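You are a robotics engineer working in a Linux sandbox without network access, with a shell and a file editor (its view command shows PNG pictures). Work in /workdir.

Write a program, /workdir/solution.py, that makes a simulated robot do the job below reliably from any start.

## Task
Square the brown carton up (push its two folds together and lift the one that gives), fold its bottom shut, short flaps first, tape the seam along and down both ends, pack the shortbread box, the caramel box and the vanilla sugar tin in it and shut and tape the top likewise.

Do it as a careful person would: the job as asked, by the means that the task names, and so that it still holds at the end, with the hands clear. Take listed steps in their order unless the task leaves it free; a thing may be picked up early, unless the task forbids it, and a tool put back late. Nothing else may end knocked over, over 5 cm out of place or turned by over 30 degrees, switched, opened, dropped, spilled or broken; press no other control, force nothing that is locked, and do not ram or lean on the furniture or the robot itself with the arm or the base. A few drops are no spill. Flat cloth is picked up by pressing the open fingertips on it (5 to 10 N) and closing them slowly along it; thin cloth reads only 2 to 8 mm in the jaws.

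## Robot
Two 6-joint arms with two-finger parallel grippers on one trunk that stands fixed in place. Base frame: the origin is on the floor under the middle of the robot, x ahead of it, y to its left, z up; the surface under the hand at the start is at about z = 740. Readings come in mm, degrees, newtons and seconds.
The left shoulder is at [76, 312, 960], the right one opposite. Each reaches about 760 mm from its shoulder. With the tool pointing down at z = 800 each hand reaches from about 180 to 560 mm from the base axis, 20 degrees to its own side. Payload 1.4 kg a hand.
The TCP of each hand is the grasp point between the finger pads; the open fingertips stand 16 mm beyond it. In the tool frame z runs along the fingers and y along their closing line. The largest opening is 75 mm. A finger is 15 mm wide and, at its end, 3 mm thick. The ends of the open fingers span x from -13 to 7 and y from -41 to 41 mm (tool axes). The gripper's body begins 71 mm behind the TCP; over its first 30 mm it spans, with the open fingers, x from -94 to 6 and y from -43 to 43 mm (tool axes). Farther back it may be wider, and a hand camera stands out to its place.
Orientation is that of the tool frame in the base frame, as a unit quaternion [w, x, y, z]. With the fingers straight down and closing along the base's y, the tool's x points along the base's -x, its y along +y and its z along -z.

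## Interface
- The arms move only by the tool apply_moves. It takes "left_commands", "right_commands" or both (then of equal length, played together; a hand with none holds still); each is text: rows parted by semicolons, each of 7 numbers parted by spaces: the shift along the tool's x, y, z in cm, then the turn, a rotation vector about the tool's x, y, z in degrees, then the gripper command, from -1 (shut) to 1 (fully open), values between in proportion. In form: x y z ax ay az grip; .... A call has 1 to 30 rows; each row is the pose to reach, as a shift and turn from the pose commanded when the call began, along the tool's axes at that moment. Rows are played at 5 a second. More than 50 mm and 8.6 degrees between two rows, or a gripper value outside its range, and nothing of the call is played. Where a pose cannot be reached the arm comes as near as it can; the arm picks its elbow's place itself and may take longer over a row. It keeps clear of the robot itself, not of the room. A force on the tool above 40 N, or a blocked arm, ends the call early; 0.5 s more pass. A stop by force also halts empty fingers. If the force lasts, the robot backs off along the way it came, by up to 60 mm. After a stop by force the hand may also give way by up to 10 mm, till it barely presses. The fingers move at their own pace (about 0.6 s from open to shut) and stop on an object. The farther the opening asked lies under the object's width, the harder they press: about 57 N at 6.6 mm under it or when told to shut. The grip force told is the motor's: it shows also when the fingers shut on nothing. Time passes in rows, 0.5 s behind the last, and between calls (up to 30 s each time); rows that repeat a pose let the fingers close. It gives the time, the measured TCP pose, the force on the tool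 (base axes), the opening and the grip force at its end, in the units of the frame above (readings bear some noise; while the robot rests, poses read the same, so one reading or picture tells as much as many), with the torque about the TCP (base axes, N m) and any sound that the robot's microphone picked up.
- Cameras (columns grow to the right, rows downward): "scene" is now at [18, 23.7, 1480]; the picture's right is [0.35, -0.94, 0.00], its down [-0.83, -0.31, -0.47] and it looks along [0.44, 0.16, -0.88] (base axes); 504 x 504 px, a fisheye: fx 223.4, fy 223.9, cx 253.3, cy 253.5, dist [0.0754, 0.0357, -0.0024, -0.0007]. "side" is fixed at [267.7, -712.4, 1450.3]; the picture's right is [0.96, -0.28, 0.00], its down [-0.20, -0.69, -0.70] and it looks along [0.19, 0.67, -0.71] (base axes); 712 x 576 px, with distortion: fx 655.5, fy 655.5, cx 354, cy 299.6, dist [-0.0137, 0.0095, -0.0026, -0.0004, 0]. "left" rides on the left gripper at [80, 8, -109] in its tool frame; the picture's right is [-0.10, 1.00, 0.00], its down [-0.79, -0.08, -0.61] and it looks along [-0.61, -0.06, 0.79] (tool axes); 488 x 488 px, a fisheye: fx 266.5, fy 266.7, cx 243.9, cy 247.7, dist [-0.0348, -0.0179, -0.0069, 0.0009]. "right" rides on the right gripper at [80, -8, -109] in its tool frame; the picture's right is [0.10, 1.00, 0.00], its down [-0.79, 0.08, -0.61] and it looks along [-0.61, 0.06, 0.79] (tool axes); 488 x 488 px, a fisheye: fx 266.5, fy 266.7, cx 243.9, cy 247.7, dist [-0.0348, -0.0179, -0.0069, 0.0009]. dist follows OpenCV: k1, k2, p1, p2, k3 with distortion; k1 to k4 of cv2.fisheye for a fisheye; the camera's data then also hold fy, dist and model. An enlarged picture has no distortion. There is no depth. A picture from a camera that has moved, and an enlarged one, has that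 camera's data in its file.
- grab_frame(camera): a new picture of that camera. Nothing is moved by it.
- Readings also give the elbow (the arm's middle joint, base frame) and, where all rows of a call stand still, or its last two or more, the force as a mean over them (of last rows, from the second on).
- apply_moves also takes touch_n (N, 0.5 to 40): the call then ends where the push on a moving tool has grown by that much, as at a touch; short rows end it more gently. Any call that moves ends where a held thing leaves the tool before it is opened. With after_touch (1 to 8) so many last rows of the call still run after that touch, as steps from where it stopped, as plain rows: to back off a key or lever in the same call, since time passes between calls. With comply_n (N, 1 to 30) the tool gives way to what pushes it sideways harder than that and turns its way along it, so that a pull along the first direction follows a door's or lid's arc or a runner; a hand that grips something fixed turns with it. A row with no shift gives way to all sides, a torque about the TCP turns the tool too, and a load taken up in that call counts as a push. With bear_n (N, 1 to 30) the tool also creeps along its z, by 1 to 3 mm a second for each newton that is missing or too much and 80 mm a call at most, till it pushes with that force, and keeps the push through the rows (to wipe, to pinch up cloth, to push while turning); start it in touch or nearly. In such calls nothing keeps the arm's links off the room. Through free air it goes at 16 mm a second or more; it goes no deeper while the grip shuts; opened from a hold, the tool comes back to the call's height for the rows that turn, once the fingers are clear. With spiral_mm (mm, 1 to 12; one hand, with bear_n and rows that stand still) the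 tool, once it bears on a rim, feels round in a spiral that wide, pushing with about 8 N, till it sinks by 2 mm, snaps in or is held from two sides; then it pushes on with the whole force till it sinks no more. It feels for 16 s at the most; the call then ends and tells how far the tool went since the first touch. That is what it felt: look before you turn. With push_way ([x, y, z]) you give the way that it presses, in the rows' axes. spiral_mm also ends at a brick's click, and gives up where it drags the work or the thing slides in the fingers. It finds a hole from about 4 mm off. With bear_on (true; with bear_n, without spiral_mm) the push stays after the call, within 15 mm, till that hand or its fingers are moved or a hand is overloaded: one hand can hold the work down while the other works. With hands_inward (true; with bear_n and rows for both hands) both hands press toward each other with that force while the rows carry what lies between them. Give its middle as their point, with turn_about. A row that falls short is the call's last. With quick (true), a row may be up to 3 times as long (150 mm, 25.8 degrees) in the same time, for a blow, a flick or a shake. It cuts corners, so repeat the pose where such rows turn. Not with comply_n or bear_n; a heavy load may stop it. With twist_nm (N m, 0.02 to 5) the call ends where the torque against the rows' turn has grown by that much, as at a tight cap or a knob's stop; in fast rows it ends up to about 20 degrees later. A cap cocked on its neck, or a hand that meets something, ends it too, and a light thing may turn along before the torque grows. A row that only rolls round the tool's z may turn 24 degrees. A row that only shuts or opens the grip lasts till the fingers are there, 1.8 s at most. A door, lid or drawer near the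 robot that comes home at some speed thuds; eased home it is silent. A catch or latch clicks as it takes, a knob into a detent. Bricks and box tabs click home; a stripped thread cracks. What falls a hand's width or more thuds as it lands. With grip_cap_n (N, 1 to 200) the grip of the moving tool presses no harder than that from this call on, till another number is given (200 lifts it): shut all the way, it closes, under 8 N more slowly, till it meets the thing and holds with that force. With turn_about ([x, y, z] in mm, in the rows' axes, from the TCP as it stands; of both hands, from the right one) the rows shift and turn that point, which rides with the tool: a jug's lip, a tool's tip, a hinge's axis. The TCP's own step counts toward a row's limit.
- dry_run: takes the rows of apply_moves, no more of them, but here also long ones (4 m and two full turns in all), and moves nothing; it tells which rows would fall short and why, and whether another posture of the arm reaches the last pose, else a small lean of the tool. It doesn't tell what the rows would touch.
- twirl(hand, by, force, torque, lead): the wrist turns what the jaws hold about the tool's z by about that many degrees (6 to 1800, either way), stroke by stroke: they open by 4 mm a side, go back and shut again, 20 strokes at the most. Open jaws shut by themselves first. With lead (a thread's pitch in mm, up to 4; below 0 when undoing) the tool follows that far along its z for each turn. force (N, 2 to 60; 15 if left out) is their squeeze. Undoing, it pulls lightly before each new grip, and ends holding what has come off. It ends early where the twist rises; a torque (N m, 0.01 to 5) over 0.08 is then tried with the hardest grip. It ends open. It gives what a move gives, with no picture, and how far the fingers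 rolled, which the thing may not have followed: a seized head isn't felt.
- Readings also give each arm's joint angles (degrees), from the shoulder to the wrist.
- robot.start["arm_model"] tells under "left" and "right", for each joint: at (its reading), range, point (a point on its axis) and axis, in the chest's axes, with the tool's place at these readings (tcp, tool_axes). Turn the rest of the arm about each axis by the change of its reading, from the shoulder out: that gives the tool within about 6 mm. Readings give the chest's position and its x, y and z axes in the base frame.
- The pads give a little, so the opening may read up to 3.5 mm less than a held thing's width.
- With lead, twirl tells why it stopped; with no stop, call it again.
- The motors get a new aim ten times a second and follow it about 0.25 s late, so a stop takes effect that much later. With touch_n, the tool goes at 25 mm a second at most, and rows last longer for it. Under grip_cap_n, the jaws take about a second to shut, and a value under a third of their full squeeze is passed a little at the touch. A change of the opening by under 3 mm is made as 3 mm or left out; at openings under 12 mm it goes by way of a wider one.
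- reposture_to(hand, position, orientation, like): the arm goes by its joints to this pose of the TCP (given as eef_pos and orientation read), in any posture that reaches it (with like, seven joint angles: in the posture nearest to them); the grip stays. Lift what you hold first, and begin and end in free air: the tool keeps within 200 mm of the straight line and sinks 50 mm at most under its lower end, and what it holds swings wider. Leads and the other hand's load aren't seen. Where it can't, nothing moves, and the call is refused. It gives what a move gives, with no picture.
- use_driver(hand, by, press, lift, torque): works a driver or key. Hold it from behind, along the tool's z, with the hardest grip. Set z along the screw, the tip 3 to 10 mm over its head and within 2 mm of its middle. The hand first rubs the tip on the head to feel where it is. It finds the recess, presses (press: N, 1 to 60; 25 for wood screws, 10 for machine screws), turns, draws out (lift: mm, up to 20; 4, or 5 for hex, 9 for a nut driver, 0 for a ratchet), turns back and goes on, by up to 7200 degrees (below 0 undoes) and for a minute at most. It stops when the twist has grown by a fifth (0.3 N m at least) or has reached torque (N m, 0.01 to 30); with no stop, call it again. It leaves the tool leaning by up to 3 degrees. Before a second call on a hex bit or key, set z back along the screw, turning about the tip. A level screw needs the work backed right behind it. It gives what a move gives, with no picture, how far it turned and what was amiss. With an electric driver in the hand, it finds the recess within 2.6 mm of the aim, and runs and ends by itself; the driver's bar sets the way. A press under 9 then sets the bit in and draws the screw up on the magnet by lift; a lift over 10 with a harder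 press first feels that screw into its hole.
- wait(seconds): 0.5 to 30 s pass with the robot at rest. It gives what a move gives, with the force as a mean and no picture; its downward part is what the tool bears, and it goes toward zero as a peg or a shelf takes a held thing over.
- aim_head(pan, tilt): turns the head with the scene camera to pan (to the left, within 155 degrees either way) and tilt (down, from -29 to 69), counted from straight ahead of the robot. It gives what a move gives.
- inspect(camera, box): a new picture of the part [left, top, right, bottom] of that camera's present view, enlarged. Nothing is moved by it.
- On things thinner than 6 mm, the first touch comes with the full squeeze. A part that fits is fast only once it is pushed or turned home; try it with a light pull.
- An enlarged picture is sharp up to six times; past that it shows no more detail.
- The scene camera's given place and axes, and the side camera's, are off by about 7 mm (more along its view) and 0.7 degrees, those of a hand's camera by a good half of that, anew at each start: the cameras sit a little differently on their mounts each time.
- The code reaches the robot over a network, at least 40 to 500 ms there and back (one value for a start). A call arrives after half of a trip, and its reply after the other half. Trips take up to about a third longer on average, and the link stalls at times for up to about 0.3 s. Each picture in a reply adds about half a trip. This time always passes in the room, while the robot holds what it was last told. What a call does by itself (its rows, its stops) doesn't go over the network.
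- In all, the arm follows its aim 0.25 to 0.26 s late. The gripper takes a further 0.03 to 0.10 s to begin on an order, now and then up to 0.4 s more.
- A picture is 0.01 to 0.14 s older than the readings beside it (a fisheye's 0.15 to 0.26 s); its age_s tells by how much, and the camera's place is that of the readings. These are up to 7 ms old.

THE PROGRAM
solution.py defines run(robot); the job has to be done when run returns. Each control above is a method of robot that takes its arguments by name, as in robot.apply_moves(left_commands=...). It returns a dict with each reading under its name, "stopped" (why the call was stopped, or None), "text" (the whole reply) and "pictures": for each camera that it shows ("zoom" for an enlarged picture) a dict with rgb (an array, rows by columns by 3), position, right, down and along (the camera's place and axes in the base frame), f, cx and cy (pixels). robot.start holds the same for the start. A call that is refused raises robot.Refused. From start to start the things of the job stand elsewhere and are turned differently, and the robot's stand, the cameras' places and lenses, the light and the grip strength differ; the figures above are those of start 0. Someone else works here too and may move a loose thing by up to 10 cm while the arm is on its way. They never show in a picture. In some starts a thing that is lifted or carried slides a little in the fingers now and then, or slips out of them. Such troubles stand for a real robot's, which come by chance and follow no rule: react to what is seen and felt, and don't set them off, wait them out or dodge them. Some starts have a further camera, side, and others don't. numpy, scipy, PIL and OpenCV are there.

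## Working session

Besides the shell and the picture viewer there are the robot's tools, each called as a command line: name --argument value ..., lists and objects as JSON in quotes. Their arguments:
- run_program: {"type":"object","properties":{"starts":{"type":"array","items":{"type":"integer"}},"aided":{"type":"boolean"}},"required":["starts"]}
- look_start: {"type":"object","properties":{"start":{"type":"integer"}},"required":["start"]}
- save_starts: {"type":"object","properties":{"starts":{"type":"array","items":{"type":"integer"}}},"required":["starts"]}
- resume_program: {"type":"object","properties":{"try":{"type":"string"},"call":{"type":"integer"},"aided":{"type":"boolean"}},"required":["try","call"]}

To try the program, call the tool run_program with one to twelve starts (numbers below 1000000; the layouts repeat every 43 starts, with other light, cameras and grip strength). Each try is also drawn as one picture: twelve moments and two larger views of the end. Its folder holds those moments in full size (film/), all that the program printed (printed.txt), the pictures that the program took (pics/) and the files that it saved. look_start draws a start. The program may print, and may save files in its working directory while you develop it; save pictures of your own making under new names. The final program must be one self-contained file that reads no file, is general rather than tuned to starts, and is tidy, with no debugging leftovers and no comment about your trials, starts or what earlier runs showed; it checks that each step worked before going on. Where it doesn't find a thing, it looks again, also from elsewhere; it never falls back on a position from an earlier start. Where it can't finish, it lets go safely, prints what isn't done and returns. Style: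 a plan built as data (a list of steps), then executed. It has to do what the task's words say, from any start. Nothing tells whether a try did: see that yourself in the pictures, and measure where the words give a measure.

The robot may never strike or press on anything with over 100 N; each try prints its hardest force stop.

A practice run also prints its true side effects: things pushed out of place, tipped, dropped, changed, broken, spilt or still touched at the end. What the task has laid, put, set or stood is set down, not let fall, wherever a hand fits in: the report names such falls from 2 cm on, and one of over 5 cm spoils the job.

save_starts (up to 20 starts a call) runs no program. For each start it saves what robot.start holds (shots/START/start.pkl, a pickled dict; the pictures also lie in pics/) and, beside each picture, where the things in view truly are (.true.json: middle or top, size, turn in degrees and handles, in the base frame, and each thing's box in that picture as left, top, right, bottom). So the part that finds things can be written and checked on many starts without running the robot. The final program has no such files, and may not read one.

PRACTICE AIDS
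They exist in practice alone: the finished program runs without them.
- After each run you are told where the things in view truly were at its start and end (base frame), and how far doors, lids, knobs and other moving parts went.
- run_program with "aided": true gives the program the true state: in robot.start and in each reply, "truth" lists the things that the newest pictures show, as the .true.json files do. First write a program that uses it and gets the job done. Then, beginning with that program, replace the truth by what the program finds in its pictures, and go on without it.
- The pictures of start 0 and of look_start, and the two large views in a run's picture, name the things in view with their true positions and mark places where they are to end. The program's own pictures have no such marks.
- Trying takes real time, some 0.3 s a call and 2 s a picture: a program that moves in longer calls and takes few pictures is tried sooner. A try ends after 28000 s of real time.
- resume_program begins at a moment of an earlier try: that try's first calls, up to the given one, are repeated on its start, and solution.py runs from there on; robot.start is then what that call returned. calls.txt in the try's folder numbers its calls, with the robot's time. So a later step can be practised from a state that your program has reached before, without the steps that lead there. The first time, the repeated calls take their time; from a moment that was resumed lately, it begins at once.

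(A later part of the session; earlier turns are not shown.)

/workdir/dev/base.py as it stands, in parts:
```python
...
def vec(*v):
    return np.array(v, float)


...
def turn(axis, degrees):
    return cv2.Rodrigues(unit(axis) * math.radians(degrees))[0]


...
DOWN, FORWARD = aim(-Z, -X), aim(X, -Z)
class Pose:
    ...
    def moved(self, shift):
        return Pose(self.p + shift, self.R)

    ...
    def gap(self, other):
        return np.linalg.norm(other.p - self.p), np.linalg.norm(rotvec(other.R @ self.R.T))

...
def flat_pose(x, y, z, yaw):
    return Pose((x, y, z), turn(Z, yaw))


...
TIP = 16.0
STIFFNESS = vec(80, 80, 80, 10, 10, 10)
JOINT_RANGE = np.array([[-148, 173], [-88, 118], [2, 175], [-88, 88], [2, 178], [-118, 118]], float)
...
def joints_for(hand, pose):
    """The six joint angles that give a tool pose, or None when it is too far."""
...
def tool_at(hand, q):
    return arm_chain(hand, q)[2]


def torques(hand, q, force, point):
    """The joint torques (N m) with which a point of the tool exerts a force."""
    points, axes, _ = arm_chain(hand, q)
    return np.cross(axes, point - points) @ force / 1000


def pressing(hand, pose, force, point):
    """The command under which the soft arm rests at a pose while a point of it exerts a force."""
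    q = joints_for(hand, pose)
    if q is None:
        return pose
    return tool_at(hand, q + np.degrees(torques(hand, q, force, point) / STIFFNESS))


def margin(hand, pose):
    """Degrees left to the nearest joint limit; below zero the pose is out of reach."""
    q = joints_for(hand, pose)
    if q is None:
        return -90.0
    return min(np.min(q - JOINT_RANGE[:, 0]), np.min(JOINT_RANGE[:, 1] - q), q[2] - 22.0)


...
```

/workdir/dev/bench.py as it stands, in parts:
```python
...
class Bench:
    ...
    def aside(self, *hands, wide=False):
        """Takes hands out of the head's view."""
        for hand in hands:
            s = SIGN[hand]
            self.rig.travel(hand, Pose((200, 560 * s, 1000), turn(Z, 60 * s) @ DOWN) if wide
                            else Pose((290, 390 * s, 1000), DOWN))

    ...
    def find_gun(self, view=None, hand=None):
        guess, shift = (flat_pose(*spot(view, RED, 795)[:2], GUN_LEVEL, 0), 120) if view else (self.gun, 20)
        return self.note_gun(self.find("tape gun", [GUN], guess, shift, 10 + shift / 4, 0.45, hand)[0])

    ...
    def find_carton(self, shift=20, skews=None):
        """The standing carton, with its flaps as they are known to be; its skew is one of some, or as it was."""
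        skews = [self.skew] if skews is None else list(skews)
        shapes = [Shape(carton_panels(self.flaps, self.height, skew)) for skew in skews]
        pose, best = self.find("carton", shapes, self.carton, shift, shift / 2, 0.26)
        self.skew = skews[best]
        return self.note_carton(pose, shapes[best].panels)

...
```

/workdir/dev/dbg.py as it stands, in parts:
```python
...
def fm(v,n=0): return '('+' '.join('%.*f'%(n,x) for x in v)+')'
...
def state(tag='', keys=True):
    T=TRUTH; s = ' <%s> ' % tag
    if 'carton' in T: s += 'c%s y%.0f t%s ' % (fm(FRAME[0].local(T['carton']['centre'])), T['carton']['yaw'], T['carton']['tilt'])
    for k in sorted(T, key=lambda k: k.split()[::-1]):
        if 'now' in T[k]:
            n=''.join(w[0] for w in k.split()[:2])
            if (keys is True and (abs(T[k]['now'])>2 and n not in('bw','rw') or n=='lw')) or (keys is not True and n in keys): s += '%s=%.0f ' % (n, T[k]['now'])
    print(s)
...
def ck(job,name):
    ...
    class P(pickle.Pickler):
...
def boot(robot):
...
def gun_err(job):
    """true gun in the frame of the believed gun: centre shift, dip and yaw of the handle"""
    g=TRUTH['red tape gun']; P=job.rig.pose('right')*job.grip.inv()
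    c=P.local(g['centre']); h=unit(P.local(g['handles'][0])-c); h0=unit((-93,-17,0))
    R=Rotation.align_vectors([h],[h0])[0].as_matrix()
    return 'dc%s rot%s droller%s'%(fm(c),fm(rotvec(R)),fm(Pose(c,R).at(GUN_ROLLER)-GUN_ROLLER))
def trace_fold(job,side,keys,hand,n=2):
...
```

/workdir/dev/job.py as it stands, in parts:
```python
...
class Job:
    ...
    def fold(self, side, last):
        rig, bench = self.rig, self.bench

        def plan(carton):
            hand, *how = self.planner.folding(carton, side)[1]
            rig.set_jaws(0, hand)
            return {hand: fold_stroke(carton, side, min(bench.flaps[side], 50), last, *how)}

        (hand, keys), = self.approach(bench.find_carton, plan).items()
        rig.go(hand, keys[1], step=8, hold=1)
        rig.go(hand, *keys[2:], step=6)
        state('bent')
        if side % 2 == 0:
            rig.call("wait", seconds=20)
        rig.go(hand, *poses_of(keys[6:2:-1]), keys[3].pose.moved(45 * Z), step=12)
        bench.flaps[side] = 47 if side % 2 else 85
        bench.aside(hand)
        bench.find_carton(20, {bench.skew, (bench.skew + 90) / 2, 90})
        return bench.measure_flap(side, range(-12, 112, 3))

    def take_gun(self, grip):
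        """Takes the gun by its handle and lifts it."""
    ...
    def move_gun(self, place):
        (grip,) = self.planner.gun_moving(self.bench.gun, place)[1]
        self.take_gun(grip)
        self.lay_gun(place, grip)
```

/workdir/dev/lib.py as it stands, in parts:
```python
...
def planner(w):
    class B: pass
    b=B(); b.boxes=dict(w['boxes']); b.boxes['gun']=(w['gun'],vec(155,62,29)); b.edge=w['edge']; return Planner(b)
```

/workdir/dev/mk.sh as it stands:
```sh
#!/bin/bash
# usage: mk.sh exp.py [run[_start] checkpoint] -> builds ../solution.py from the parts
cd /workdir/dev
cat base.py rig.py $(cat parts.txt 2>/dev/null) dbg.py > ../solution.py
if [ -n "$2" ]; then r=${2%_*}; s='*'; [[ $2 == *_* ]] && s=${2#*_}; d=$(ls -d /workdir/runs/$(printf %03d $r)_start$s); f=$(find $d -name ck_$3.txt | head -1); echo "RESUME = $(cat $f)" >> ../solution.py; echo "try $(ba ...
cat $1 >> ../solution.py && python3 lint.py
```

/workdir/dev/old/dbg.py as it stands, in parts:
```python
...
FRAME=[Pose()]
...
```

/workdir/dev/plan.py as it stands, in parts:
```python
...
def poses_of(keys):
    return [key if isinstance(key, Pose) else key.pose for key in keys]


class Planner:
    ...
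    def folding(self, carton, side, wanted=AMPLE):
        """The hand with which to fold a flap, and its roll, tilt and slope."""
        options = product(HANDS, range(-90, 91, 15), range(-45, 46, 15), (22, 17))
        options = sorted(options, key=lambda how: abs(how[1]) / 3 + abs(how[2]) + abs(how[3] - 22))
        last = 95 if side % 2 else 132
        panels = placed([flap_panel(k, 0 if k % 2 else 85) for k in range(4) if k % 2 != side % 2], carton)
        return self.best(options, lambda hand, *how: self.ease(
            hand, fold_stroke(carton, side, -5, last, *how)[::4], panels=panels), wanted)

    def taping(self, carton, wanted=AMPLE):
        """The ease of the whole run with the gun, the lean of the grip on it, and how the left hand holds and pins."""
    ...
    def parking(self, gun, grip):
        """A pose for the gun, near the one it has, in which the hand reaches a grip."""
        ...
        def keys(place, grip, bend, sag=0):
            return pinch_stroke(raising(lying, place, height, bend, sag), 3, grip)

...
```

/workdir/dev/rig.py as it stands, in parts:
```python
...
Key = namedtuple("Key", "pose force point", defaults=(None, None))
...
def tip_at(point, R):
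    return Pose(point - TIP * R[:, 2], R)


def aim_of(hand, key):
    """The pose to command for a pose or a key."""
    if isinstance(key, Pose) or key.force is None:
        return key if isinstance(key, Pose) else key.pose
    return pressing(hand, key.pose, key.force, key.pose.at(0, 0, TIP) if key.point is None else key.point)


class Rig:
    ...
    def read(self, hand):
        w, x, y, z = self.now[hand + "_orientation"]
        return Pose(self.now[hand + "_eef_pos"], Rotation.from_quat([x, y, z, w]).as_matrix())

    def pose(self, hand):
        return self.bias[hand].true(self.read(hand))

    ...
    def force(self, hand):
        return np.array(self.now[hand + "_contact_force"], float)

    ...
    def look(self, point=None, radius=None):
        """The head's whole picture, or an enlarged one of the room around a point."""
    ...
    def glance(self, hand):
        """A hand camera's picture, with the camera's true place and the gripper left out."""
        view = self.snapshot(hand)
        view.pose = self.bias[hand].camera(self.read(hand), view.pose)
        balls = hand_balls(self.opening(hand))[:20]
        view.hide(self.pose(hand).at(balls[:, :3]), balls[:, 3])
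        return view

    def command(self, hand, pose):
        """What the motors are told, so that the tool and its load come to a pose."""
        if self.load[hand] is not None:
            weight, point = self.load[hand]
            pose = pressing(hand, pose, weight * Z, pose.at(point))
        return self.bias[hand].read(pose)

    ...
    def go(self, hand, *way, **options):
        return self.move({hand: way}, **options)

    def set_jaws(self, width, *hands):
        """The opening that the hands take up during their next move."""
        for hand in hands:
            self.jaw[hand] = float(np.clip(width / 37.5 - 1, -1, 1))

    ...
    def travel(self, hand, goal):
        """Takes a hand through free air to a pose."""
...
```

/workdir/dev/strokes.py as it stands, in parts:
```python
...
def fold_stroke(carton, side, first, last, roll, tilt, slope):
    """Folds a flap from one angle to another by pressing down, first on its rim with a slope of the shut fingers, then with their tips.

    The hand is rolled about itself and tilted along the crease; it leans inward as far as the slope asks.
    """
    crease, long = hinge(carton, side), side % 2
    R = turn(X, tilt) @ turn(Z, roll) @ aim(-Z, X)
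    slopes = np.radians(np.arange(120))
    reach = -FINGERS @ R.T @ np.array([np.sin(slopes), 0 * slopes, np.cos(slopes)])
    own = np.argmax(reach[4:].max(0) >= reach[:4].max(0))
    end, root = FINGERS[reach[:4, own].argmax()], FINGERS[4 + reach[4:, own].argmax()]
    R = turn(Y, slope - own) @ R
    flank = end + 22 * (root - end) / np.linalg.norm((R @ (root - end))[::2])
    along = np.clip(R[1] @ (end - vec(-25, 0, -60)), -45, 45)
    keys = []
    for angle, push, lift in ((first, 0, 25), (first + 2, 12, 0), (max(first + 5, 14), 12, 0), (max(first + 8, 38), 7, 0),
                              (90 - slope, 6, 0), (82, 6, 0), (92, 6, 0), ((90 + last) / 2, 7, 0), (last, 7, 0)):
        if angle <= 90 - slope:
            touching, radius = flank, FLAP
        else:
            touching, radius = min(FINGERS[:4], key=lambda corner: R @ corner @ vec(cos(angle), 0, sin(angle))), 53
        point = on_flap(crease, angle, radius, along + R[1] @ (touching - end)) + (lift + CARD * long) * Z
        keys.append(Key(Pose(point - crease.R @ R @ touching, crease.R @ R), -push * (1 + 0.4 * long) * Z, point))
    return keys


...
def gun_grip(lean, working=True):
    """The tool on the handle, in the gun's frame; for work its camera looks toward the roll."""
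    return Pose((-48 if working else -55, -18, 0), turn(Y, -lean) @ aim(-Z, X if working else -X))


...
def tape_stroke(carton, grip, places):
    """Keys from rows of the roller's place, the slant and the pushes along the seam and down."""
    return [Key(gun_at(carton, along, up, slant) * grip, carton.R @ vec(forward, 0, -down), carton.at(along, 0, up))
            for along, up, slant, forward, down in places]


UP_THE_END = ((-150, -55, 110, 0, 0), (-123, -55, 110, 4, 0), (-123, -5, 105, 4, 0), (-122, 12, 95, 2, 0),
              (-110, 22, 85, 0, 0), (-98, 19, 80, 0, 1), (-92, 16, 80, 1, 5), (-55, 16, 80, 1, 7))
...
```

```bash
cd /workdir/dev; python3 - <<'E'
s=open('base.py').read()
s=s.replace('''    return tool_at(hand, q + np.degrees(torques(hand, q, force, point) / STIFFNESS))
''','''    give = np.degrees(torques(hand, q, force, point) / STIFFNESS)
    return tool_at(hand, q + give * LEAD / max(LEAD, pose.gap(tool_at(hand, q + give))[0]))
''')
s=s.replace('''    """The command under which the soft arm rests at a pose while a point of it exerts a force."""''','''    """The command under which the soft arm rests at a pose while a point of it exerts a force.

    The command leads the tool by a limited way only, or the arm would count as blocked.
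    """''')
s=s.replace("STIFFNESS = vec(80, 80, 80, 10, 10, 10)","STIFFNESS, LEAD = vec(80, 80, 80, 10, 10, 10), 125.0")
open('base.py','w').write(s)
s=open('strokes.py').read()
s=s.replace("(1 + 0.4 * long)","(1 + 0.3 * long)")
open('strokes.py','w').write(s)
E
cat > e.py <<'E'
def run(robot):
    job=boot(robot); rig,b,P=job.rig,job.bench,job.planner; b.gun=b.boxes['gun'][0]
    C=b.find_carton(); FRAME[0]=C; QUIET[0]=True; print(b.flaps); state()
    for side,last in ((0,132),(2,132),(1,95),(3,95)):
        print('rest',job.fold(side,last),b.skew); state('after')
    QUIET[0]=False
    ck(job,'folded')
    C=b.find_carton(); FRAME[0]=C
    lean,hold,pin=P.taping(C)[1]; G=gun_grip(lean)
    job.move_gun(P.parking(b.find_gun(),G)[1][0]); b.aside('right'); b.find_gun()
    job.take_gun(G); rig.glance('right'); print(gun_err(job))
    rig.travel('right',tape_stroke(C,G,UP_THE_END)[0].pose); rig.glance('right'); print(gun_err(job)); rig.look(); 
    job.how=lean,hold,pin
    ck(job,'gun')
E
./mk.sh e.py 68 stood
```

```text
try 068_start0 call 132
built
```

resume_program --try "068_start0" --call 132 --aided true

```text
start 0: the program crashed; ended at 460 s after 31 calls; force stops 0; side effects: parcel back bottom is still touched; picture: runs/076_start0/film.png
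truly, at the start (base frame, mm): brown carton middle [430.0, -99.0, 742.0], turned -92.0 degrees; shortbread box middle [607.0, 149.0, 769.0], turned 58.0 degrees; brown carton inside top [385.0, -97.0, 818.0], turned -92.0 degrees; caramel box middle [517.0, 203.0, 766.0], turned 62.0 degrees; vanilla sugar tin middle [431.0, 266.0, 768.0], turned 66.0 degrees; brown carton front bottom flap middle [341.0, -95.0, 742.0], turned to 0.0 degrees (shut 90.0, open 0.0); brown carton left bottom flap middle [346.0, -60.0, 748.0], turned to 0.0 degrees (shut 90.0, open 0.0); brown carton back bottom flap middle [334.0, -245.0, 751.0], turned to 0.0 degrees (shut 90.0, open 0.0); brown carton left wall middle [431.0, -64.0, 748.0], turned to 2.0 degrees (shut 90.0, open 0.0); brown carton right bottom flap middle [337.0, -280.0, 744.0], turned to -0.0 degrees (shut 90.0, open 0.0); brown carton back wall middle [423.0, -249.0, 751.0], turned to 178.0 degrees (shut 90.0, open 0.0); brown carton right wall middle [421.0, -284.0, 744.0], turned to 2.0 degrees (shut 90.0, open 0.0); brown carton left top flap middle [516.0, -67.0, 748.0], turned to 0.0 degrees (shut 90.0, open 0.0); brown carton front top flap middle [518.0, -103.0, 742.0], turned to 0.0 degrees (shut 90.0, open 0.0); brown carton back top flap middle [512.0, -252.0, 751.0], turned to 0.0 degrees (shut 90.0, open 0.0); brown carton right top flap middle [506.0, -287.0, 744.0], turned to -0.0 degrees (shut 90.0, open 0.0)
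truly, at the end (base frame, mm): brown carton middle [359.0, -176.0, 866.0], turned -71.0 degrees; shortbread box middle [607.0, 149.0, 769.0], turned 58.0 degrees; brown carton inside top [431.0, -151.0, 911.0], turned -71.0 degrees; caramel box middle [517.0, 203.0, 766.0], turned 62.0 degrees; vanilla sugar tin middle [431.0, 266.0, 768.0], turned 66.0 degrees; brown carton back bottom flap middle [510.0, -121.0, 955.0], turned to -10.8 degrees (shut 90.0, open 0.0); brown carton right bottom flap middle [454.0, -220.0, 915.0], turned to 87.7 degrees (shut 90.0, open 0.0); brown carton back wall middle [503.0, -124.0, 866.0], turned to 89.0 degrees (shut 90.0, open 0.0); brown carton front bottom flap middle [386.0, -167.0, 943.0], turned to 48.2 degrees (shut 90.0, open 0.0); brown carton left bottom flap middle [408.0, -80.0, 916.0], turned to 85.9 degrees (shut 90.0, open 0.0); brown carton right wall middle [467.0, -256.0, 866.0], turned to 91.0 degrees (shut 90.0, open 0.0); brown carton left wall middle [395.0, -44.0, 866.0], turned to 91.0 degrees (shut 90.0, open 0.0); brown carton back top flap middle [503.0, -124.0, 778.0], turned to 0.3 degrees (shut 90.0, open 0.0); brown carton right top flap middle [467.0, -256.0, 782.0], turned to 0.0 degrees (shut 90.0, open 0.0); brown carton left top flap middle [395.0, -44.0, 782.0], turned to -0.0 degrees (shut 90.0, open 0.0); brown carton front top flap middle [359.0, -176.0, 778.0], turned to 0.7 degrees (shut 90.0, open 0.0)
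truly, parts that move: brown carton front bottom flap turns from 90 (shut) to 0 (open) degrees: 0 at the start, -1.5 to 90.3 on the way, 48.2 at the end; brown carton left bottom flap turns from 90 (shut) to 0 (open) degrees: 0 at the start, -1 to 139.7 on the way, 85.9 at the end; brown carton back bottom flap turns from 90 (shut) to 0 (open) degrees: 0 at the start, -10.8 to 0 on the way, -10.8 at the end; brown carton left wall turns from 90 (shut) to 0 (open) degrees: 2 at the start, 2 to 91.6 on the way, 91 at the end; brown carton right bottom flap turns from 90 (shut) to 0 (open) degrees: -0 at the start, -0.9 to 143.1 on the way, 87.7 at the end; brown carton back wall turns from 90 (shut) to 0 (open) degrees: 178 at the start, 88.4 to 178 on the way, 89 at the end; brown carton right wall turns from 90 (shut) to 0 (open) degrees: 2 at the start, 2 to 91.6 on the way, 91 at the end; brown carton left top flap turns from 90 (shut) to 0 (open) degrees: 0 at the start, 0 to 0 on the way, -0 at the end
  see carton (421 -162 116) sc 0.35 k0 
[0, 0, 0, -6]
 <> c(9 77 -50) y-64 t90 
 <bent> c(5 81 -50) y-70 t90 bb=-7 lb=140 lw=87 
rest 84 86.0
 <after> c(26 76 -50) y-70 t90 bb=-7 lb=83 lw=87 
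 <bent> c(34 74 -50) y-70 t90 bb=-7 lb=101 rb=142 lw=87 
rest 90 86.0
 <after> c(24 74 -50) y-70 t90 bb=-7 lb=83 rb=87 lw=87 
 <bent> c(15 70 -50) y-71 t90 bb=-8 fb=90 lb=90 rb=90 bt=2 lw=92 
rest 45 90
 <after> c(16 69 -50) y-71 t90 bb=-8 fb=48 lb=86 rb=88 lw=91 
   !stop 163 stopped in row 20 (right hand): the arm was blocked (hand on something
        L(550 -125 66) F(0 0 -0) R(-30 -114 74) F(-1 -2 2) <> c(15 61 -50) y-71 t90 bb=-11 fb=48 lb=86 rb=88 lw=91 
Traceback (most recent call last):
  File "solution.py", line 1866, in run
    print('rest',job.fold(side,last),b.skew); state('after')
                 ~~~~~~~~^^^^^^^^^^^
  File "solution.py", line 1695, in fold
    rig.go(hand, keys[1], step=8, hold=1)
    ~~~~~~^^^^^^^^^^^^^^^^^^^^^^^^^^^^^^^
  File "solution.py", line 466, in go
    return self.move({hand: way}, **options)
           ~~~~~~~~~^^^^^^^^^^^^^^^^^^^^^^^^
  File "solution.py", line 462, in move
    raise Trouble("a move was stopped: %s" % stopped)
<run_path>.Trouble: a move was stopped: stopped in row 20 (right hand): the arm was blocked (hand on something outside); the commanded pose is now the measured one
```

```bash
cd /workdir/runs; for d in 055_start2 056_start13 056_start2 057_start2 058_start2 065_start0 065_start2; do echo "## $d"; grep -n -E "F\(|stop" $d/printed.txt | head -14 | cut -c1-170; done
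```

```text
## 055_start2
4:on      L(-7 119 3) F(1 0 4) R(-7 -112 6) F(-2 -0 3) <> c(2 76 2) y-92 t0 lw=2 
5:drag    L(-8 123 3) F(0 -1 2) R(-3 -108 6) F(-2 -2 7) <> c(-1 79 2) y-91 t0 lw=2 
6:drag    L(6 129 2) F(-4 2 6) R(6 -102 5) F(-3 -2 8) <> c(11 85 2) y-92 t0 lw=2 
7:up      L(28 127 55) F(-2 2 0) R(28 -96 56) F(-0 -1 -1) <> c(15 86 2) y-92 t0 lw=2 
## 056_start13
## 056_start2
## 057_start2
18:    raise Trouble("a move was stopped: %s" % stopped)
19:<run_path>.Trouble: a move was stopped: out of reach
## 058_start2
2:        L(290 391 984) F(-1 0 -0) R(290 -390 983) F(1 0 -0)
## 065_start0
## 065_start2
2:   !stop 108 stopped in row 5 (left hand): the arm was blocked (hand on something o
3:        L(370 -30 741) F(-0 1 0) R(360 -406 759) F(-0 0 1) <> c(414 -145 742) y-96 t0 lw=2 
16:    raise Trouble("a move was stopped: %s" % stopped)
17:<run_path>.Trouble: a move was stopped: stopped in row 5 (left hand): the arm was blocked (hand on something outside); the commanded pose is now the measured one
```

```bash
cd /workdir/runs; grep -l -i "squeeze\|pop" */solution.py | head -40 | tr '\n' ' '; echo; for d in $(ls -d 0[0-6][0-9]_* ); do if grep -q -E "lw=(2|3|4|5) .*" $d/printed.txt 2>/dev/null && grep -q -E "lw=(1[0-9]|2[0-9]|3[0-9]|4[0-9])" $d/printed.txt; then echo "## $d"; grep -E "F\(" $d/printed.txt | head -12 | cut -c1-190; fi; done | tail -70; cat 065_start2/calls.txt | tail -12; cat 065_start2/printed.txt | head -4
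```

```text
026_start14/solution.py 027_start14/solution.py 028_start14/solution.py 029_start14/solution.py 030_start14/solution.py 031_start14/solution.py 032_start14/solution.py 033_start14/solution.py 034_start14/solution.py 035_start14/solution.py 036_start14/solution.py 037_start14/solution.py 038_start14/solution.py 039_start14/solution.py 040_start14/solution.py 041_start14/solution.py 042_start14/solution.py 043_start14/solution.py 044_start14/solution.py 045_start14/solution.py 046_start14/solution.py 047_start14/solution.py 048_start14/solution.py 049_start14/solution.py 050_start14/solution.py 051_start14/solution.py 052_start8/solution.py 053_start10/solution.py 053_start14/solution.py 053_start3/solution.py 054_start0/solution.py 054_start1/solution.py 054_start13/solution.py 054_start14/solution.py 054_start16/solution.py 054_start19/solution.py 054_start2/solution.py 054_start4/solution.py 054_start5/solution.py 054_start6/solution.py 
## 013_start0
0/0     R(2 -268 -0) d(2 -6 1) F(-0 -1 1) <> c(0 -1 2) y-93 t0 lw=2 
5/0     R(2 -263 -0) d(4 -26 1) F(1 -5 1) dr(-5 -1 -0) <> c(0 -3 2) y-93 t0 lw=2 
15/4    R(-0 -259 6) d(10 -71 -8) F(0 -14 -0) dr(-15 -3 1) <> c(-1 -2 4) y-93 t1 lw=2 
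26/8    R(1 -253 21) d(22 -116 -17) F(0 -25 3) dr(-25 -6 1) <> c(-1 -2 2) y-93 t0 lw=10 
26/12   R(1 -250 33) d(21 -116 -14) F(-0 -24 2) dr(-25 -6 1) <> c(-1 -2 2) y-93 t0 lw=15 
15/18   R(-1 -251 45) d(9 -69 -8) F(1 -13 2) dr(-16 -3 1) <> c(-1 -2 2) y-93 t0 lw=20 
6/28    R(-3 -244 65) d(1 -29 -7) F(-1 -6 0) dr(-7 -0 1) <> c(-2 -2 2) y-94 t0 lw=28 
3/45    R(-1 -221 98) d(1 -17 -7) F(-0 -4 0) dr(-4 -0 0) <> c(-2 1 3) y-93 t1 lw=42 
2/60    R(-1 -190 121) d(-0 -13 -5) F(-1 -3 0) dr(-2 -0 0) <> c(-4 -0 2) y-93 t0 lw=58 
1/75    R(-1 -154 132) d(-0 -8 -5) F(1 -1 2) dr(-2 0 -0) <> c(-4 1 17) y-93 t7 lw=60 
0/90    R(1 -121 136) d(1 -11 -3) F(-1 -2 1) dr(-2 -0 -0) <> c(-4 7 40) y-93 t20 lw=50 
## 022_start14
in      R(-1 -172 84) d(-1 -3 1) F(-0 0 -1) <> c(-2 3 2) y-101 t0 lw=34 
55      L(-2 80 -3) d(-0 7 -5) F(-0 1 -1) R(-5 -173 112) d(-5 -4 -6) F(1 -1 -0) <> c(-4 -26 3) y-102 t1 lw=50 
75      L(1 62 -3) d(2 18 -5) F(-1 5 3) dr(3 0 1) R(-4 -171 134) d(-3 -5 -6) F(0 -2 -0) <> c(-1 -44 8) y-102 t3 lw=60 
92      L(2 60 -3) d(2 40 -5) F(-1 12 6) dr(5 1 3) R(-2 -168 137) d(-1 -12 -4) F(-1 -7 3) <> c(0 -45 9) y-102 t4 lw=61 
95      L(2 60 -3) d(2 39 -4) F(-1 12 5) dr(6 1 2) R(0 -166 135) d(3 -6 20) F(-2 -14 10) dr(3 -0 -0) <> c(1 -45 9) y-101 t3 lw=62 
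110     R(-6 -135 109) d(-2 -4 -0) F(-1 -1 -0) <> c(-5 52 2) y-101 t0 ft=1 lw=38 
125     R(-6 -105 103) d(-2 -5 5) F(-3 -5 3) <> c(-6 65 2) y-100 t0 ft=1 lw=42 
140     R(-6 -76 82) d(-3 -3 4) F(-2 -3 0) <> c(-12 118 12) y-98 t5 ft=1 lw=20 
150     R(-6 -67 63) d(-4 -10 2) F(-2 -3 1) <> c(-15 136 20) y-98 t10 ft=1 lw=2 
## 060_start2
touch   L(-32 95 0) F(-1 3 9)
touch   L(-32 126 -7) F(-0 0 5)
touch   R(-31 -238 -0) F(-2 -0 9)
touch   R(-32 -269 -8) F(-2 0 1)
s1      L(-30 110 0) F(-2 6 6) R(-32 -264 0) F(-1 -5 5) <> c(5 -2 2) y-94 t0 lw=2 
s2      L(-31 108 1) F(-0 9 5) R(-33 -262 -0) F(-1 -10 1) <> c(5 -2 2) y-94 t0 lw=2 
s3      L(-31 106 2) F(-1 15 6) R(-29 -260 9) F(-1 -14 1) <> c(6 -1 4) y-94 t1 lw=2 
s4      L(-32 104 4) F(-3 21 4) R(-27 -258 15) F(1 -21 -0) <> c(7 -1 2) y-93 t0 lw=8 
s5      L(-32 103 4) F(-1 25 4) R(-27 -256 22) F(1 -25 2) <> c(7 -1 2) y-93 t0 lw=10 
s6      L(-32 105 3) F(-2 19 5) R(-27 -253 39) F(-2 -18 3) <> c(6 -1 2) y-93 t0 lw=17 
97 221.4 s apply_moves
98 223.2 s apply_moves
99 225.7 s apply_moves
100 227.4 s apply_moves
101 229.7 s apply_moves
102 231.6 s apply_moves
103 233.8 s apply_moves
104 235.5 s apply_moves
105 237.2 s apply_moves
106 239.1 s apply_moves
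107 241.0 s apply_moves
108 243.2 s apply_moves
ck seen 80
   !stop 108 stopped in row 5 (left hand): the arm was blocked (hand on something o
        L(370 -30 741) F(-0 1 0) R(360 -406 759) F(-0 0 1) <> c(414 -145 742) y-96 t0 lw=2 
Traceback (most recent call last):
```

```bash
cd /workdir/dev; cat > t2.py <<'E'
from lib import *
import base
C=flat_pose(431,-151,916.5,109)
for how in ((-75,0,22),(75,0,22)):
    k=fold_stroke(C,3,-8,95,*how)[1]; q=joints_for('right',k.pose); A=aim_of('right',k); print(q,joints_for('right',A)-q,k.pose.gap(A),A)
E
python3 t2.py
cat > e.py <<'E'
def run(robot):
    global LEAD
    LEAD=400
    job=boot(robot); rig,b,P=job.rig,job.bench,job.planner; QUIET[0]=True
    rig.set_jaws(0,'left'); h='left'
    for pt,R,fs in (((480,40,740),turn(Y,-35)@turn(X,-30)@DOWN,range(10,30,1)),((480,40,740),turn(Y,-35)@turn(X,-30)@DOWN,(12,0,14,0,16,0,18,0,20)),((350,60,740),turn(X,-55)@DOWN,range(30,39,2))):
        T=tip_at(vec(*pt),R); print(margin(h,T)); rig.travel(h,T.moved(40*Z)); rig.go(h,T.moved(-3*Z),step=6)
        for f in fs:
            A=aim_of(h,Key(T,-f*Z)); q=joints_for(h,rig.command(h,A))
            try: rig.go(h,A,step=8,hold=1); st=0
            except Trouble: st=1
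            if st or f and f%2==0: print(f,'gap',fm(A.gap(rig.pose(h))),'dq',fm(q-np.delete(rig.now[h+'_joint angles'],2)),'F',fm(rig.force(h)))
            if st: break
        rig.go(h,T,T.moved(40*Z),step=15)
E
./mk.sh e.py 68 stood
```

```text
[  24.9   12.8  102.2   22.2   94.  -100.7] [ 0.   5.2  4.5 14.  -2.2  1.4] (np.float64(124.70498135898802), np.float64(23.7708747373774)) [463.5 -166.5 897.8 | x 0.54 -0.83 0.08 | z 0.31 0.11 -0.94]
[ 19.3  12.4 102.7  21.9  90.2 105.2] [-0.   5.1  4.5 14.   1.4 -1.4] (np.float64(125.11666746083414), np.float64(23.7127271251441)) [448.5 -123.9 897.6 | x -0.10 0.99 0.05 | z 0.32 0.08 -0.94]
try 068_start0 call 132
built
```

resume_program --try "068_start0" --call 132 --aided true

```text
start 0: the program ran to its end; ended at 399 s after 30 calls; force stops 0; side effects: none; picture: runs/077_start0/film.png
truly, at the start (base frame, mm): brown carton middle [430.0, -99.0, 742.0], turned -92.0 degrees; shortbread box middle [607.0, 149.0, 769.0], turned 58.0 degrees; brown carton inside top [385.0, -97.0, 818.0], turned -92.0 degrees; caramel box middle [517.0, 203.0, 766.0], turned 62.0 degrees; vanilla sugar tin middle [431.0, 266.0, 768.0], turned 66.0 degrees; brown carton front bottom flap middle [341.0, -95.0, 742.0], turned to 0.0 degrees (shut 90.0, open 0.0); brown carton left bottom flap middle [346.0, -60.0, 748.0], turned to 0.0 degrees (shut 90.0, open 0.0); brown carton back bottom flap middle [334.0, -245.0, 751.0], turned to 0.0 degrees (shut 90.0, open 0.0); brown carton left wall middle [431.0, -64.0, 748.0], turned to 2.0 degrees (shut 90.0, open 0.0); brown carton right bottom flap middle [337.0, -280.0, 744.0], turned to -0.0 degrees (shut 90.0, open 0.0); brown carton back wall middle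 [423.0, -249.0, 751.0], turned to 178.0 degrees (shut 90.0, open 0.0); brown carton right wall middle [421.0, -284.0, 744.0], turned to 2.0 degrees (shut 90.0, open 0.0); brown carton left top flap middle [516.0, -67.0, 748.0], turned to 0.0 degrees (shut 90.0, open 0.0); brown carton front top flap middle [518.0, -103.0, 742.0], turned to 0.0 degrees (shut 90.0, open 0.0); brown carton back top flap middle [512.0, -252.0, 751.0], turned to 0.0 degrees (shut 90.0, open 0.0); brown carton right top flap middle [506.0, -287.0, 744.0], turned to -0.0 degrees (shut 90.0, open 0.0)
truly, at the end (base frame, mm): brown carton middle [347.0, -188.0, 866.0], turned -64.0 degrees; shortbread box middle [607.0, 149.0, 769.0], turned 58.0 degrees; brown carton inside top [416.0, -154.0, 911.0], turned -64.0 degrees; caramel box middle [517.0, 203.0, 766.0], turned 62.0 degrees; vanilla sugar tin middle [431.0, 266.0, 768.0], turned 66.0 degrees; brown carton left top flap middle [370.0, -63.0, 782.0], turned to 0.0 degrees (shut 90.0, open 0.0); brown carton left wall middle [370.0, -63.0, 866.0], turned to 82.4 degrees (shut 90.0, open 0.0); sweets board middle [517.0, 203.0, 744.0], turned 62.0 degrees; brown carton left bottom flap middle [370.0, -63.0, 951.0], turned to 0.0 degrees (shut 90.0, open 0.0); brown carton back top flap middle [492.0, -138.0, 778.0], turned to 0.2 degrees (shut 90.0, open 0.0); brown carton front top flap middle [347.0, -188.0, 778.0], turned to 1.0 degrees (shut 90.0, open 0.0); brown carton back wall middle [492.0, -138.0, 866.0], turned to 97.6 degrees (shut 90.0, open 0.0); brown carton back bottom flap middle [496.0, -136.0, 955.0], turned to -7.3 degrees (shut 90.0, open 0.0); brown carton front bottom flap middle [347.0, -188.0, 955.0],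 turned to 0.1 degrees (shut 90.0, open 0.0); brown carton right top flap middle [469.0, -263.0, 782.0], turned to 0.0 degrees (shut 90.0, open 0.0); brown carton right wall middle [469.0, -263.0, 866.0], turned to 82.4 degrees (shut 90.0, open 0.0)
truly, parts that move: brown carton front bottom flap turns from 90 (shut) to 0 (open) degrees: 0 at the start, 0 to 0.1 on the way, 0.1 at the end; brown carton left bottom flap turns from 90 (shut) to 0 (open) degrees: 0 at the start, 0 to 0 on the way, 0 at the end; brown carton back bottom flap turns from 90 (shut) to 0 (open) degrees: 0 at the start, -7.3 to 0 on the way, -7.3 at the end; brown carton left wall turns from 90 (shut) to 0 (open) degrees: 2 at the start, 2 to 82.4 on the way, 82.4 at the end; brown carton right bottom flap turns from 90 (shut) to 0 (open) degrees: -0 at the start, -0 to -0 on the way, 0 at the end; brown carton back wall turns from 90 (shut) to 0 (open) degrees: 178 at the start, 97.6 to 178 on the way, 97.6 at the end; brown carton right wall turns from 90 (shut) to 0 (open) degrees: 2 at the start, 2 to 82.4 on the way, 82.4 at the end; brown carton left top flap turns from 90 (shut) to 0 (open) degrees: 0 at the start, 0 to 0 on the way, 0 at the end
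61.35883632058345
10 gap (77 13) dq (0 3 2 8 2 -1) F (1 0 10)
12 gap (90 16) dq (0 4 2 10 3 -1) F (2 -0 10)
14 gap (104 18) dq (0 5 3 11 3 -1) F (0 0 14)
   !stop 141 stopped in row 2 (left hand): the arm was blocked (hand on something o
        L(486 37 746) F(0 -0 0) R(200 -559 984) F(0 -1 0) <> c(347 -188 866) y-64 t90 bb=-7 lw=82 
16 gap (130 23) dq (0 6 3 15 4 -2) F (0 -0 0)
61.35883632058345
12 gap (85 14) dq (0 5 2 7 3 -1) F (-2 2 16)
14 gap (98 16) dq (0 5 2 9 3 -1) F (-2 1 18)
16 gap (112 19) dq (0 6 3 10 3 -2) F (-1 1 18)
18 gap (125 21) dq (0 7 3 11 4 -2) F (-1 1 21)
   !stop 152 stopped in row 20 (left hand): the arm was blocked (hand on something 
        L(477 43 743) F(-1 3 5) R(200 -559 984) F(0 0 -1) <> c(347 -188 866) y-64 t90 bb=-7 lw=82 
20 gap (149 26) dq (0 8 3 16 5 -2) F (-1 3 5)
35.76385999615033
30 gap (114 26) dq (-0 7 3 3 24 -5) F (0 1 28)
32 gap (120 27) dq (0 7 3 3 25 -6) F (-1 -0 29)
34 gap (126 29) dq (0 7 3 4 27 -6) F (-1 -1 31)
36 gap (133 30) dq (-0 8 3 4 28 -7) F (-1 -1 33)
   !stop 161 stopped in row 3 (left hand): the arm was blocked (hand on something o
        L(343 57 745) F(0 1 1) R(200 -559 984) F(-0 0 0) <> c(347 -188 866) y-64 t90 bb=-7 lw=82 
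38 gap (155 36) dq (-0 9 3 4 34 -8) F (0 1 1)
```

```bash
cd /workdir/dev; sed -i 's/vec(80, 80, 80, 10, 10, 10), 125.0/vec(80, 80, 80, 10, 10, 10), 100.0/' base.py
cat > e.py <<'E'
def run(robot):
    job=boot(robot); rig,b,P=job.rig,job.bench,job.planner; b.gun=b.boxes['gun'][0]
    C=b.find_carton(); FRAME[0]=C; QUIET[0]=True; print(b.flaps); state()
    for side,last in ((0,132),(2,132),(1,95),(3,95)):
        print('rest',job.fold(side,last),b.skew); state('after')
        if side==1: ck(job,'three')
    QUIET[0]=False
    ck(job,'folded')
    C=b.find_carton(); FRAME[0]=C
    lean,hold,pin=P.taping(C)[1]; G=gun_grip(lean)
    job.move_gun(P.parking(b.find_gun(),G)[1][0]); b.aside('right'); b.find_gun()
    job.take_gun(G); rig.glance('right'); print(gun_err(job))
    rig.travel('right',tape_stroke(C,G,UP_THE_END)[0].pose); rig.glance('right'); print(gun_err(job)); rig.look(); 
    job.how=lean,hold,pin
    ck(job,'gun')
E
./mk.sh e.py 68 stood
```

```text
try 068_start0 call 132
built
```

resume_program --try "068_start0" --call 132 --aided true

```text
start 0: the program crashed; ended at 467 s after 32 calls; force stops 0; side effects: parcel back bottom is still touched; picture: runs/078_start0/film.png
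truly, at the start (base frame, mm): brown carton middle [430.0, -99.0, 742.0], turned -92.0 degrees; shortbread box middle [607.0, 149.0, 769.0], turned 58.0 degrees; brown carton inside top [385.0, -97.0, 818.0], turned -92.0 degrees; caramel box middle [517.0, 203.0, 766.0], turned 62.0 degrees; vanilla sugar tin middle [431.0, 266.0, 768.0], turned 66.0 degrees; brown carton front bottom flap middle [341.0, -95.0, 742.0], turned to 0.0 degrees (shut 90.0, open 0.0); brown carton left bottom flap middle [346.0, -60.0, 748.0], turned to 0.0 degrees (shut 90.0, open 0.0); brown carton back bottom flap middle [334.0, -245.0, 751.0], turned to 0.0 degrees (shut 90.0, open 0.0); brown carton left wall middle [431.0, -64.0, 748.0], turned to 2.0 degrees (shut 90.0, open 0.0); brown carton right bottom flap middle [337.0, -280.0, 744.0], turned to -0.0 degrees (shut 90.0, open 0.0); brown carton back wall middle [423.0, -249.0, 751.0], turned to 178.0 degrees (shut 90.0, open 0.0); brown carton right wall middle [421.0, -284.0, 744.0], turned to 2.0 degrees (shut 90.0, open 0.0); brown carton left top flap middle [516.0, -67.0, 748.0], turned to 0.0 degrees (shut 90.0, open 0.0); brown carton front top flap middle [518.0, -103.0, 742.0], turned to 0.0 degrees (shut 90.0, open 0.0); brown carton back top flap middle [512.0, -252.0, 751.0], turned to 0.0 degrees (shut 90.0, open 0.0); brown carton right top flap middle [506.0, -287.0, 744.0], turned to -0.0 degrees (shut 90.0, open 0.0)
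truly, at the end (base frame, mm): brown carton middle [338.0, -188.0, 866.0], turned -70.0 degrees; shortbread box middle [607.0, 149.0, 769.0], turned 58.0 degrees; brown carton inside top [410.0, -162.0, 911.0], turned -70.0 degrees; caramel box middle [517.0, 203.0, 766.0], turned 62.0 degrees; vanilla sugar tin middle [431.0, 266.0, 768.0], turned 66.0 degrees; brown carton back bottom flap middle [481.0, -135.0, 955.0], turned to 1.7 degrees (shut 90.0, open 0.0); brown carton right bottom flap middle [435.0, -230.0, 915.0], turned to 87.2 degrees (shut 90.0, open 0.0); brown carton front bottom flap middle [365.0, -178.0, 942.0], turned to 48.5 degrees (shut 90.0, open 0.0); brown carton back wall middle [482.0, -134.0, 866.0], turned to 89.7 degrees (shut 90.0, open 0.0); brown carton left bottom flap middle [385.0, -92.0, 916.0], turned to 86.4 degrees (shut 90.0, open 0.0); brown carton right wall middle [448.0, -266.0, 866.0], turned to 90.3 degrees (shut 90.0, open 0.0); brown carton left wall middle [372.0, -56.0, 866.0], turned to 90.3 degrees (shut 90.0, open 0.0); brown carton back top flap middle [483.0, -134.0, 778.0], turned to -1.0 degrees (shut 90.0, open 0.0); brown carton right top flap middle [448.0, -266.0, 782.0], turned to 0.0 degrees (shut 90.0, open 0.0); brown carton left top flap middle [372.0, -56.0, 782.0], turned to -0.0 degrees (shut 90.0, open 0.0); brown carton front top flap middle [339.0, -188.0, 778.0], turned to 1.1 degrees (shut 90.0, open 0.0)
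truly, parts that move: brown carton front bottom flap turns from 90 (shut) to 0 (open) degrees: 0 at the start, -1.5 to 90.3 on the way, 48.5 at the end; brown carton left bottom flap turns from 90 (shut) to 0 (open) degrees: 0 at the start, -0.9 to 140.7 on the way, 86.4 at the end; brown carton back bottom flap turns from 90 (shut) to 0 (open) degrees: 0 at the start, -19.4 to 1.7 on the way, 1.7 at the end; brown carton left wall turns from 90 (shut) to 0 (open) degrees: 2 at the start, 2 to 91.1 on the way, 90.3 at the end; brown carton right bottom flap turns from 90 (shut) to 0 (open) degrees: -0 at the start, -0.8 to 142.2 on the way, 87.2 at the end; brown carton back wall turns from 90 (shut) to 0 (open) degrees: 178 at the start, 88.9 to 178 on the way, 89.7 at the end; brown carton right wall turns from 90 (shut) to 0 (open) degrees: 2 at the start, 2 to 91.1 on the way, 90.3 at the end; brown carton left top flap turns from 90 (shut) to 0 (open) degrees: 0 at the start, 0 to 0 on the way, -0 at the end
  see carton (421 -162 116) sc 0.35 k0 
[0, 0, 0, -6]
 <> c(9 77 -50) y-64 t90 
 <bent> c(-0 81 -50) y-70 t90 bb=-7 lb=139 lw=87 
rest 84 86.0
 <after> c(22 79 -50) y-69 t90 bb=-7 lb=85 lw=87 
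 <bent> c(30 75 -50) y-69 t90 bb=-8 lb=101 rb=140 lw=87 
rest 90 86.0
 <after> c(19 76 -50) y-69 t90 bb=-8 lb=85 rb=86 lw=87 
 <bent> c(10 74 -50) y-69 t90 bb=-8 fb=90 lb=90 rb=90 lw=91 
rest 45 90
 <after> c(11 72 -50) y-69 t90 bb=-8 fb=49 lb=86 rb=87 lw=90 
ck three 159
   !stop 164 stopped in row 21 (right hand): the arm was blocked (hand on something
        L(551 -125 66) F(0 -1 -0) R(-25 -68 78) F(0 1 -0) <> c(13 86 -50) y-70 t90 fb=48 lb=86 rb=87 lw=90 
Traceback (most recent call last):
  File "solution.py", line 1866, in run
    print('rest',job.fold(side,last),b.skew); state('after')
                 ~~~~~~~~^^^^^^^^^^^
  File "solution.py", line 1696, in fold
    rig.go(hand, *keys[2:], step=6)
    ~~~~~~^^^^^^^^^^^^^^^^^^^^^^^^^
  File "solution.py", line 466, in go
    return self.move({hand: way}, **options)
           ~~~~~~~~~^^^^^^^^^^^^^^^^^^^^^^^^
  File "solution.py", line 462, in move
    raise Trouble("a move was stopped: %s" % stopped)
<run_path>.Trouble: a move was stopped: stopped in row 21 (right hand): the arm was blocked (hand on something outside); the commanded pose is now the measured one
```

```bash
cd /workdir/dev; python3 - <<'E'
s=open('strokes.py').read()
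s=s.replace("""((first, 0, 25), (first + 2, 12, 0), (max(first + 5, 14), 12, 0), (max(first + 8, 38), 7, 0),
                              (90 - slope, 6, 0), (82, 6, 0), (92, 6, 0), ((90 + last) / 2, 7, 0), (last, 7, 0)):""","""((first - 5, 0, 25), (first - 5, 0, -2), (first, 12, 0), (max(first + 5, 14), 12, 0),
                              (max(first + 8, 38), 7, 0), (90 - slope, 6, 0), (82, 6, 0), (92, 6, 0), ((90 + last) / 2, 7, 0),
                              (last, 7, 0)):""")
open('strokes.py','w').write(s)
s=open('plan.py').read()
s=s.replace("fold_stroke(carton, side, -5, last, *how)[::4]","fold_stroke(carton, side, -3, last, *how)[::3]")
open('plan.py','w').write(s)
s=open('job.py').read()
s=s.replace("rig.go(hand, *poses_of(keys[6:2:-1]), keys[3].pose.moved(45 * Z), step=12)","rig.go(hand, *poses_of(keys[7:3:-1]), keys[4].pose.moved(45 * Z), step=12)")
s=s.replace("        rig.go(hand, keys[1], step=8, hold=1)\n        rig.go(hand, *keys[2:], step=6)","        rig.go(hand, keys[1], step=7)\n        rig.go(hand, keys[2], step=8)\n        rig.go(hand, *keys[3:], step=6)")
open('job.py','w').write(s)
E
cat > e.py <<'E'
def run(robot):
    job=boot(robot); rig,b,P=job.rig,job.bench,job.planner
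    C=b.find_carton(); FRAME[0]=C; QUIET[0]=True; print(b.flaps); state()
    side=3
    hand,*how=job.planner.folding(C,side)[1]; print(side,hand,how); rig.set_jaws(0,hand); keys=fold_stroke(C,side,-6,95,*how)
    rig.travel(hand,keys[0].pose)
    trace_fold(job,side,keys,hand)
E
./mk.sh e.py 78 three
```

```text
try 078_start0 call 159
built
```

resume_program --try "078_start0" --call 159 --aided true

```text
start 0: the program ran to its end; ended at 468 s after 20 calls; force stops 0; side effects: parcel back bottom is still touched; parcel front bottom is still touched; picture: runs/079_start0/film.png
truly, at the start (base frame, mm): brown carton middle [430.0, -99.0, 742.0], turned -92.0 degrees; shortbread box middle [607.0, 149.0, 769.0], turned 58.0 degrees; brown carton inside top [385.0, -97.0, 818.0], turned -92.0 degrees; caramel box middle [517.0, 203.0, 766.0], turned 62.0 degrees; vanilla sugar tin middle [431.0, 266.0, 768.0], turned 66.0 degrees; brown carton front bottom flap middle [341.0, -95.0, 742.0], turned to 0.0 degrees (shut 90.0, open 0.0); brown carton left bottom flap middle [346.0, -60.0, 748.0], turned to 0.0 degrees (shut 90.0, open 0.0); brown carton back bottom flap middle [334.0, -245.0, 751.0], turned to 0.0 degrees (shut 90.0, open 0.0); brown carton left wall middle [431.0, -64.0, 748.0], turned to 2.0 degrees (shut 90.0, open 0.0); brown carton right bottom flap middle [337.0, -280.0, 744.0], turned to -0.0 degrees (shut 90.0, open 0.0); brown carton back wall middle [423.0, -249.0, 751.0], turned to 178.0 degrees (shut 90.0, open 0.0); brown carton right wall middle [421.0, -284.0, 744.0], turned to 2.0 degrees (shut 90.0, open 0.0); brown carton left top flap middle [516.0, -67.0, 748.0], turned to 0.0 degrees (shut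 90.0, open 0.0); brown carton front top flap middle [518.0, -103.0, 742.0], turned to 0.0 degrees (shut 90.0, open 0.0); brown carton back top flap middle [512.0, -252.0, 751.0], turned to 0.0 degrees (shut 90.0, open 0.0); brown carton right top flap middle [506.0, -287.0, 744.0], turned to -0.0 degrees (shut 90.0, open 0.0)
truly, at the end (base frame, mm): brown carton middle [349.0, -184.0, 866.0], turned -69.0 degrees; shortbread box middle [607.0, 149.0, 769.0], turned 58.0 degrees; brown carton inside top [421.0, -157.0, 911.0], turned -69.0 degrees; caramel box middle [517.0, 203.0, 766.0], turned 62.0 degrees; vanilla sugar tin middle [431.0, 266.0, 768.0], turned 66.0 degrees; brown carton back bottom flap middle [458.0, -142.0, 927.0], turned to 74.4 degrees (shut 90.0, open 0.0); brown carton right bottom flap middle [447.0, -226.0, 914.0], turned to 88.7 degrees (shut 90.0, open 0.0); brown carton front bottom flap middle [382.0, -172.0, 931.0], turned to 69.2 degrees (shut 90.0, open 0.0); brown carton back wall middle [492.0, -129.0, 866.0], turned to 89.9 degrees (shut 90.0, open 0.0); brown carton left bottom flap middle [395.0, -88.0, 914.0], turned to 88.7 degrees (shut 90.0, open 0.0); brown carton right wall middle [460.0, -261.0, 866.0], turned to 90.1 degrees (shut 90.0, open 0.0); brown carton left wall middle [381.0, -52.0, 866.0], turned to 90.1 degrees (shut 90.0, open 0.0); brown carton back top flap middle [492.0, -130.0, 778.0], turned to 1.1 degrees (shut 90.0, open 0.0); brown carton right top flap middle [460.0, -261.0, 782.0], turned to 0.0 degrees (shut 90.0, open 0.0); brown carton front top flap middle [349.0, -184.0, 778.0], turned to 0.8 degrees (shut 90.0, open 0.0); brown carton left top flap middle [381.0, -52.0, 782.0], turned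 to -0.0 degrees (shut 90.0, open 0.0)
truly, parts that move: brown carton front bottom flap turns from 90 (shut) to 0 (open) degrees: 0 at the start, -1.5 to 90.3 on the way, 69.2 at the end; brown carton left bottom flap turns from 90 (shut) to 0 (open) degrees: 0 at the start, -0.9 to 140.7 on the way, 88.7 at the end; brown carton back bottom flap turns from 90 (shut) to 0 (open) degrees: 0 at the start, -7.9 to 74.4 on the way, 74.4 at the end; brown carton left wall turns from 90 (shut) to 0 (open) degrees: 2 at the start, 2 to 91.1 on the way, 90.1 at the end; brown carton right bottom flap turns from 90 (shut) to 0 (open) degrees: -0 at the start, -0.8 to 142.2 on the way, 88.7 at the end; brown carton back wall turns from 90 (shut) to 0 (open) degrees: 178 at the start, 88.9 to 178 on the way, 89.9 at the end; brown carton right wall turns from 90 (shut) to 0 (open) degrees: 2 at the start, 2 to 91.1 on the way, 90.1 at the end; brown carton left top flap turns from 90 (shut) to 0 (open) degrees: 0 at the start, 0 to 0 on the way, -0 at the end
  see carton (423 -155 111) sc 0.38 k0 err (0.2 1.2 0.2)
[84, 45, 90, -6]
 <> c(-1 77 -50) y-69 t90 bb=-8 fb=49 lb=86 rb=87 lw=90 
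3 right [-75, 0, 22]
   want(38 -24 69) tip(38 -26 73) F(0 -1 1) flap -8 slid(0 0 0)
   want(31 -24 72) tip(29 -25 63) F(2 0 11) flap -8 slid(-5 -0 0)
   want(5 -24 70) tip(5 -24 63) F(2 -0 11) flap 10 slid(-7 -1 0)
   want(-23 -24 57) tip(-20 -25 57) F(1 1 9) flap 29 slid(-7 -1 0)
   want(-46 -24 26) tip(-43 -25 30) F(3 -1 8) flap 59 slid(-4 0 0)
   want(-50 -24 13) tip(-44 -25 23) F(-0 -1 11) flap 64 slid(-3 0 0)
   want(-50 -24 4) tip(-43 -24 21) F(-1 -2 12) flap 66 slid(-1 0 0)
   want(-50 -24 3) tip(-44 -24 19) F(-2 0 13) flap 67 slid(0 0 0)
   want(-50 -24 1) tip(-43 -24 16) F(-1 -1 9) flap 74 slid(-2 1 0)
```

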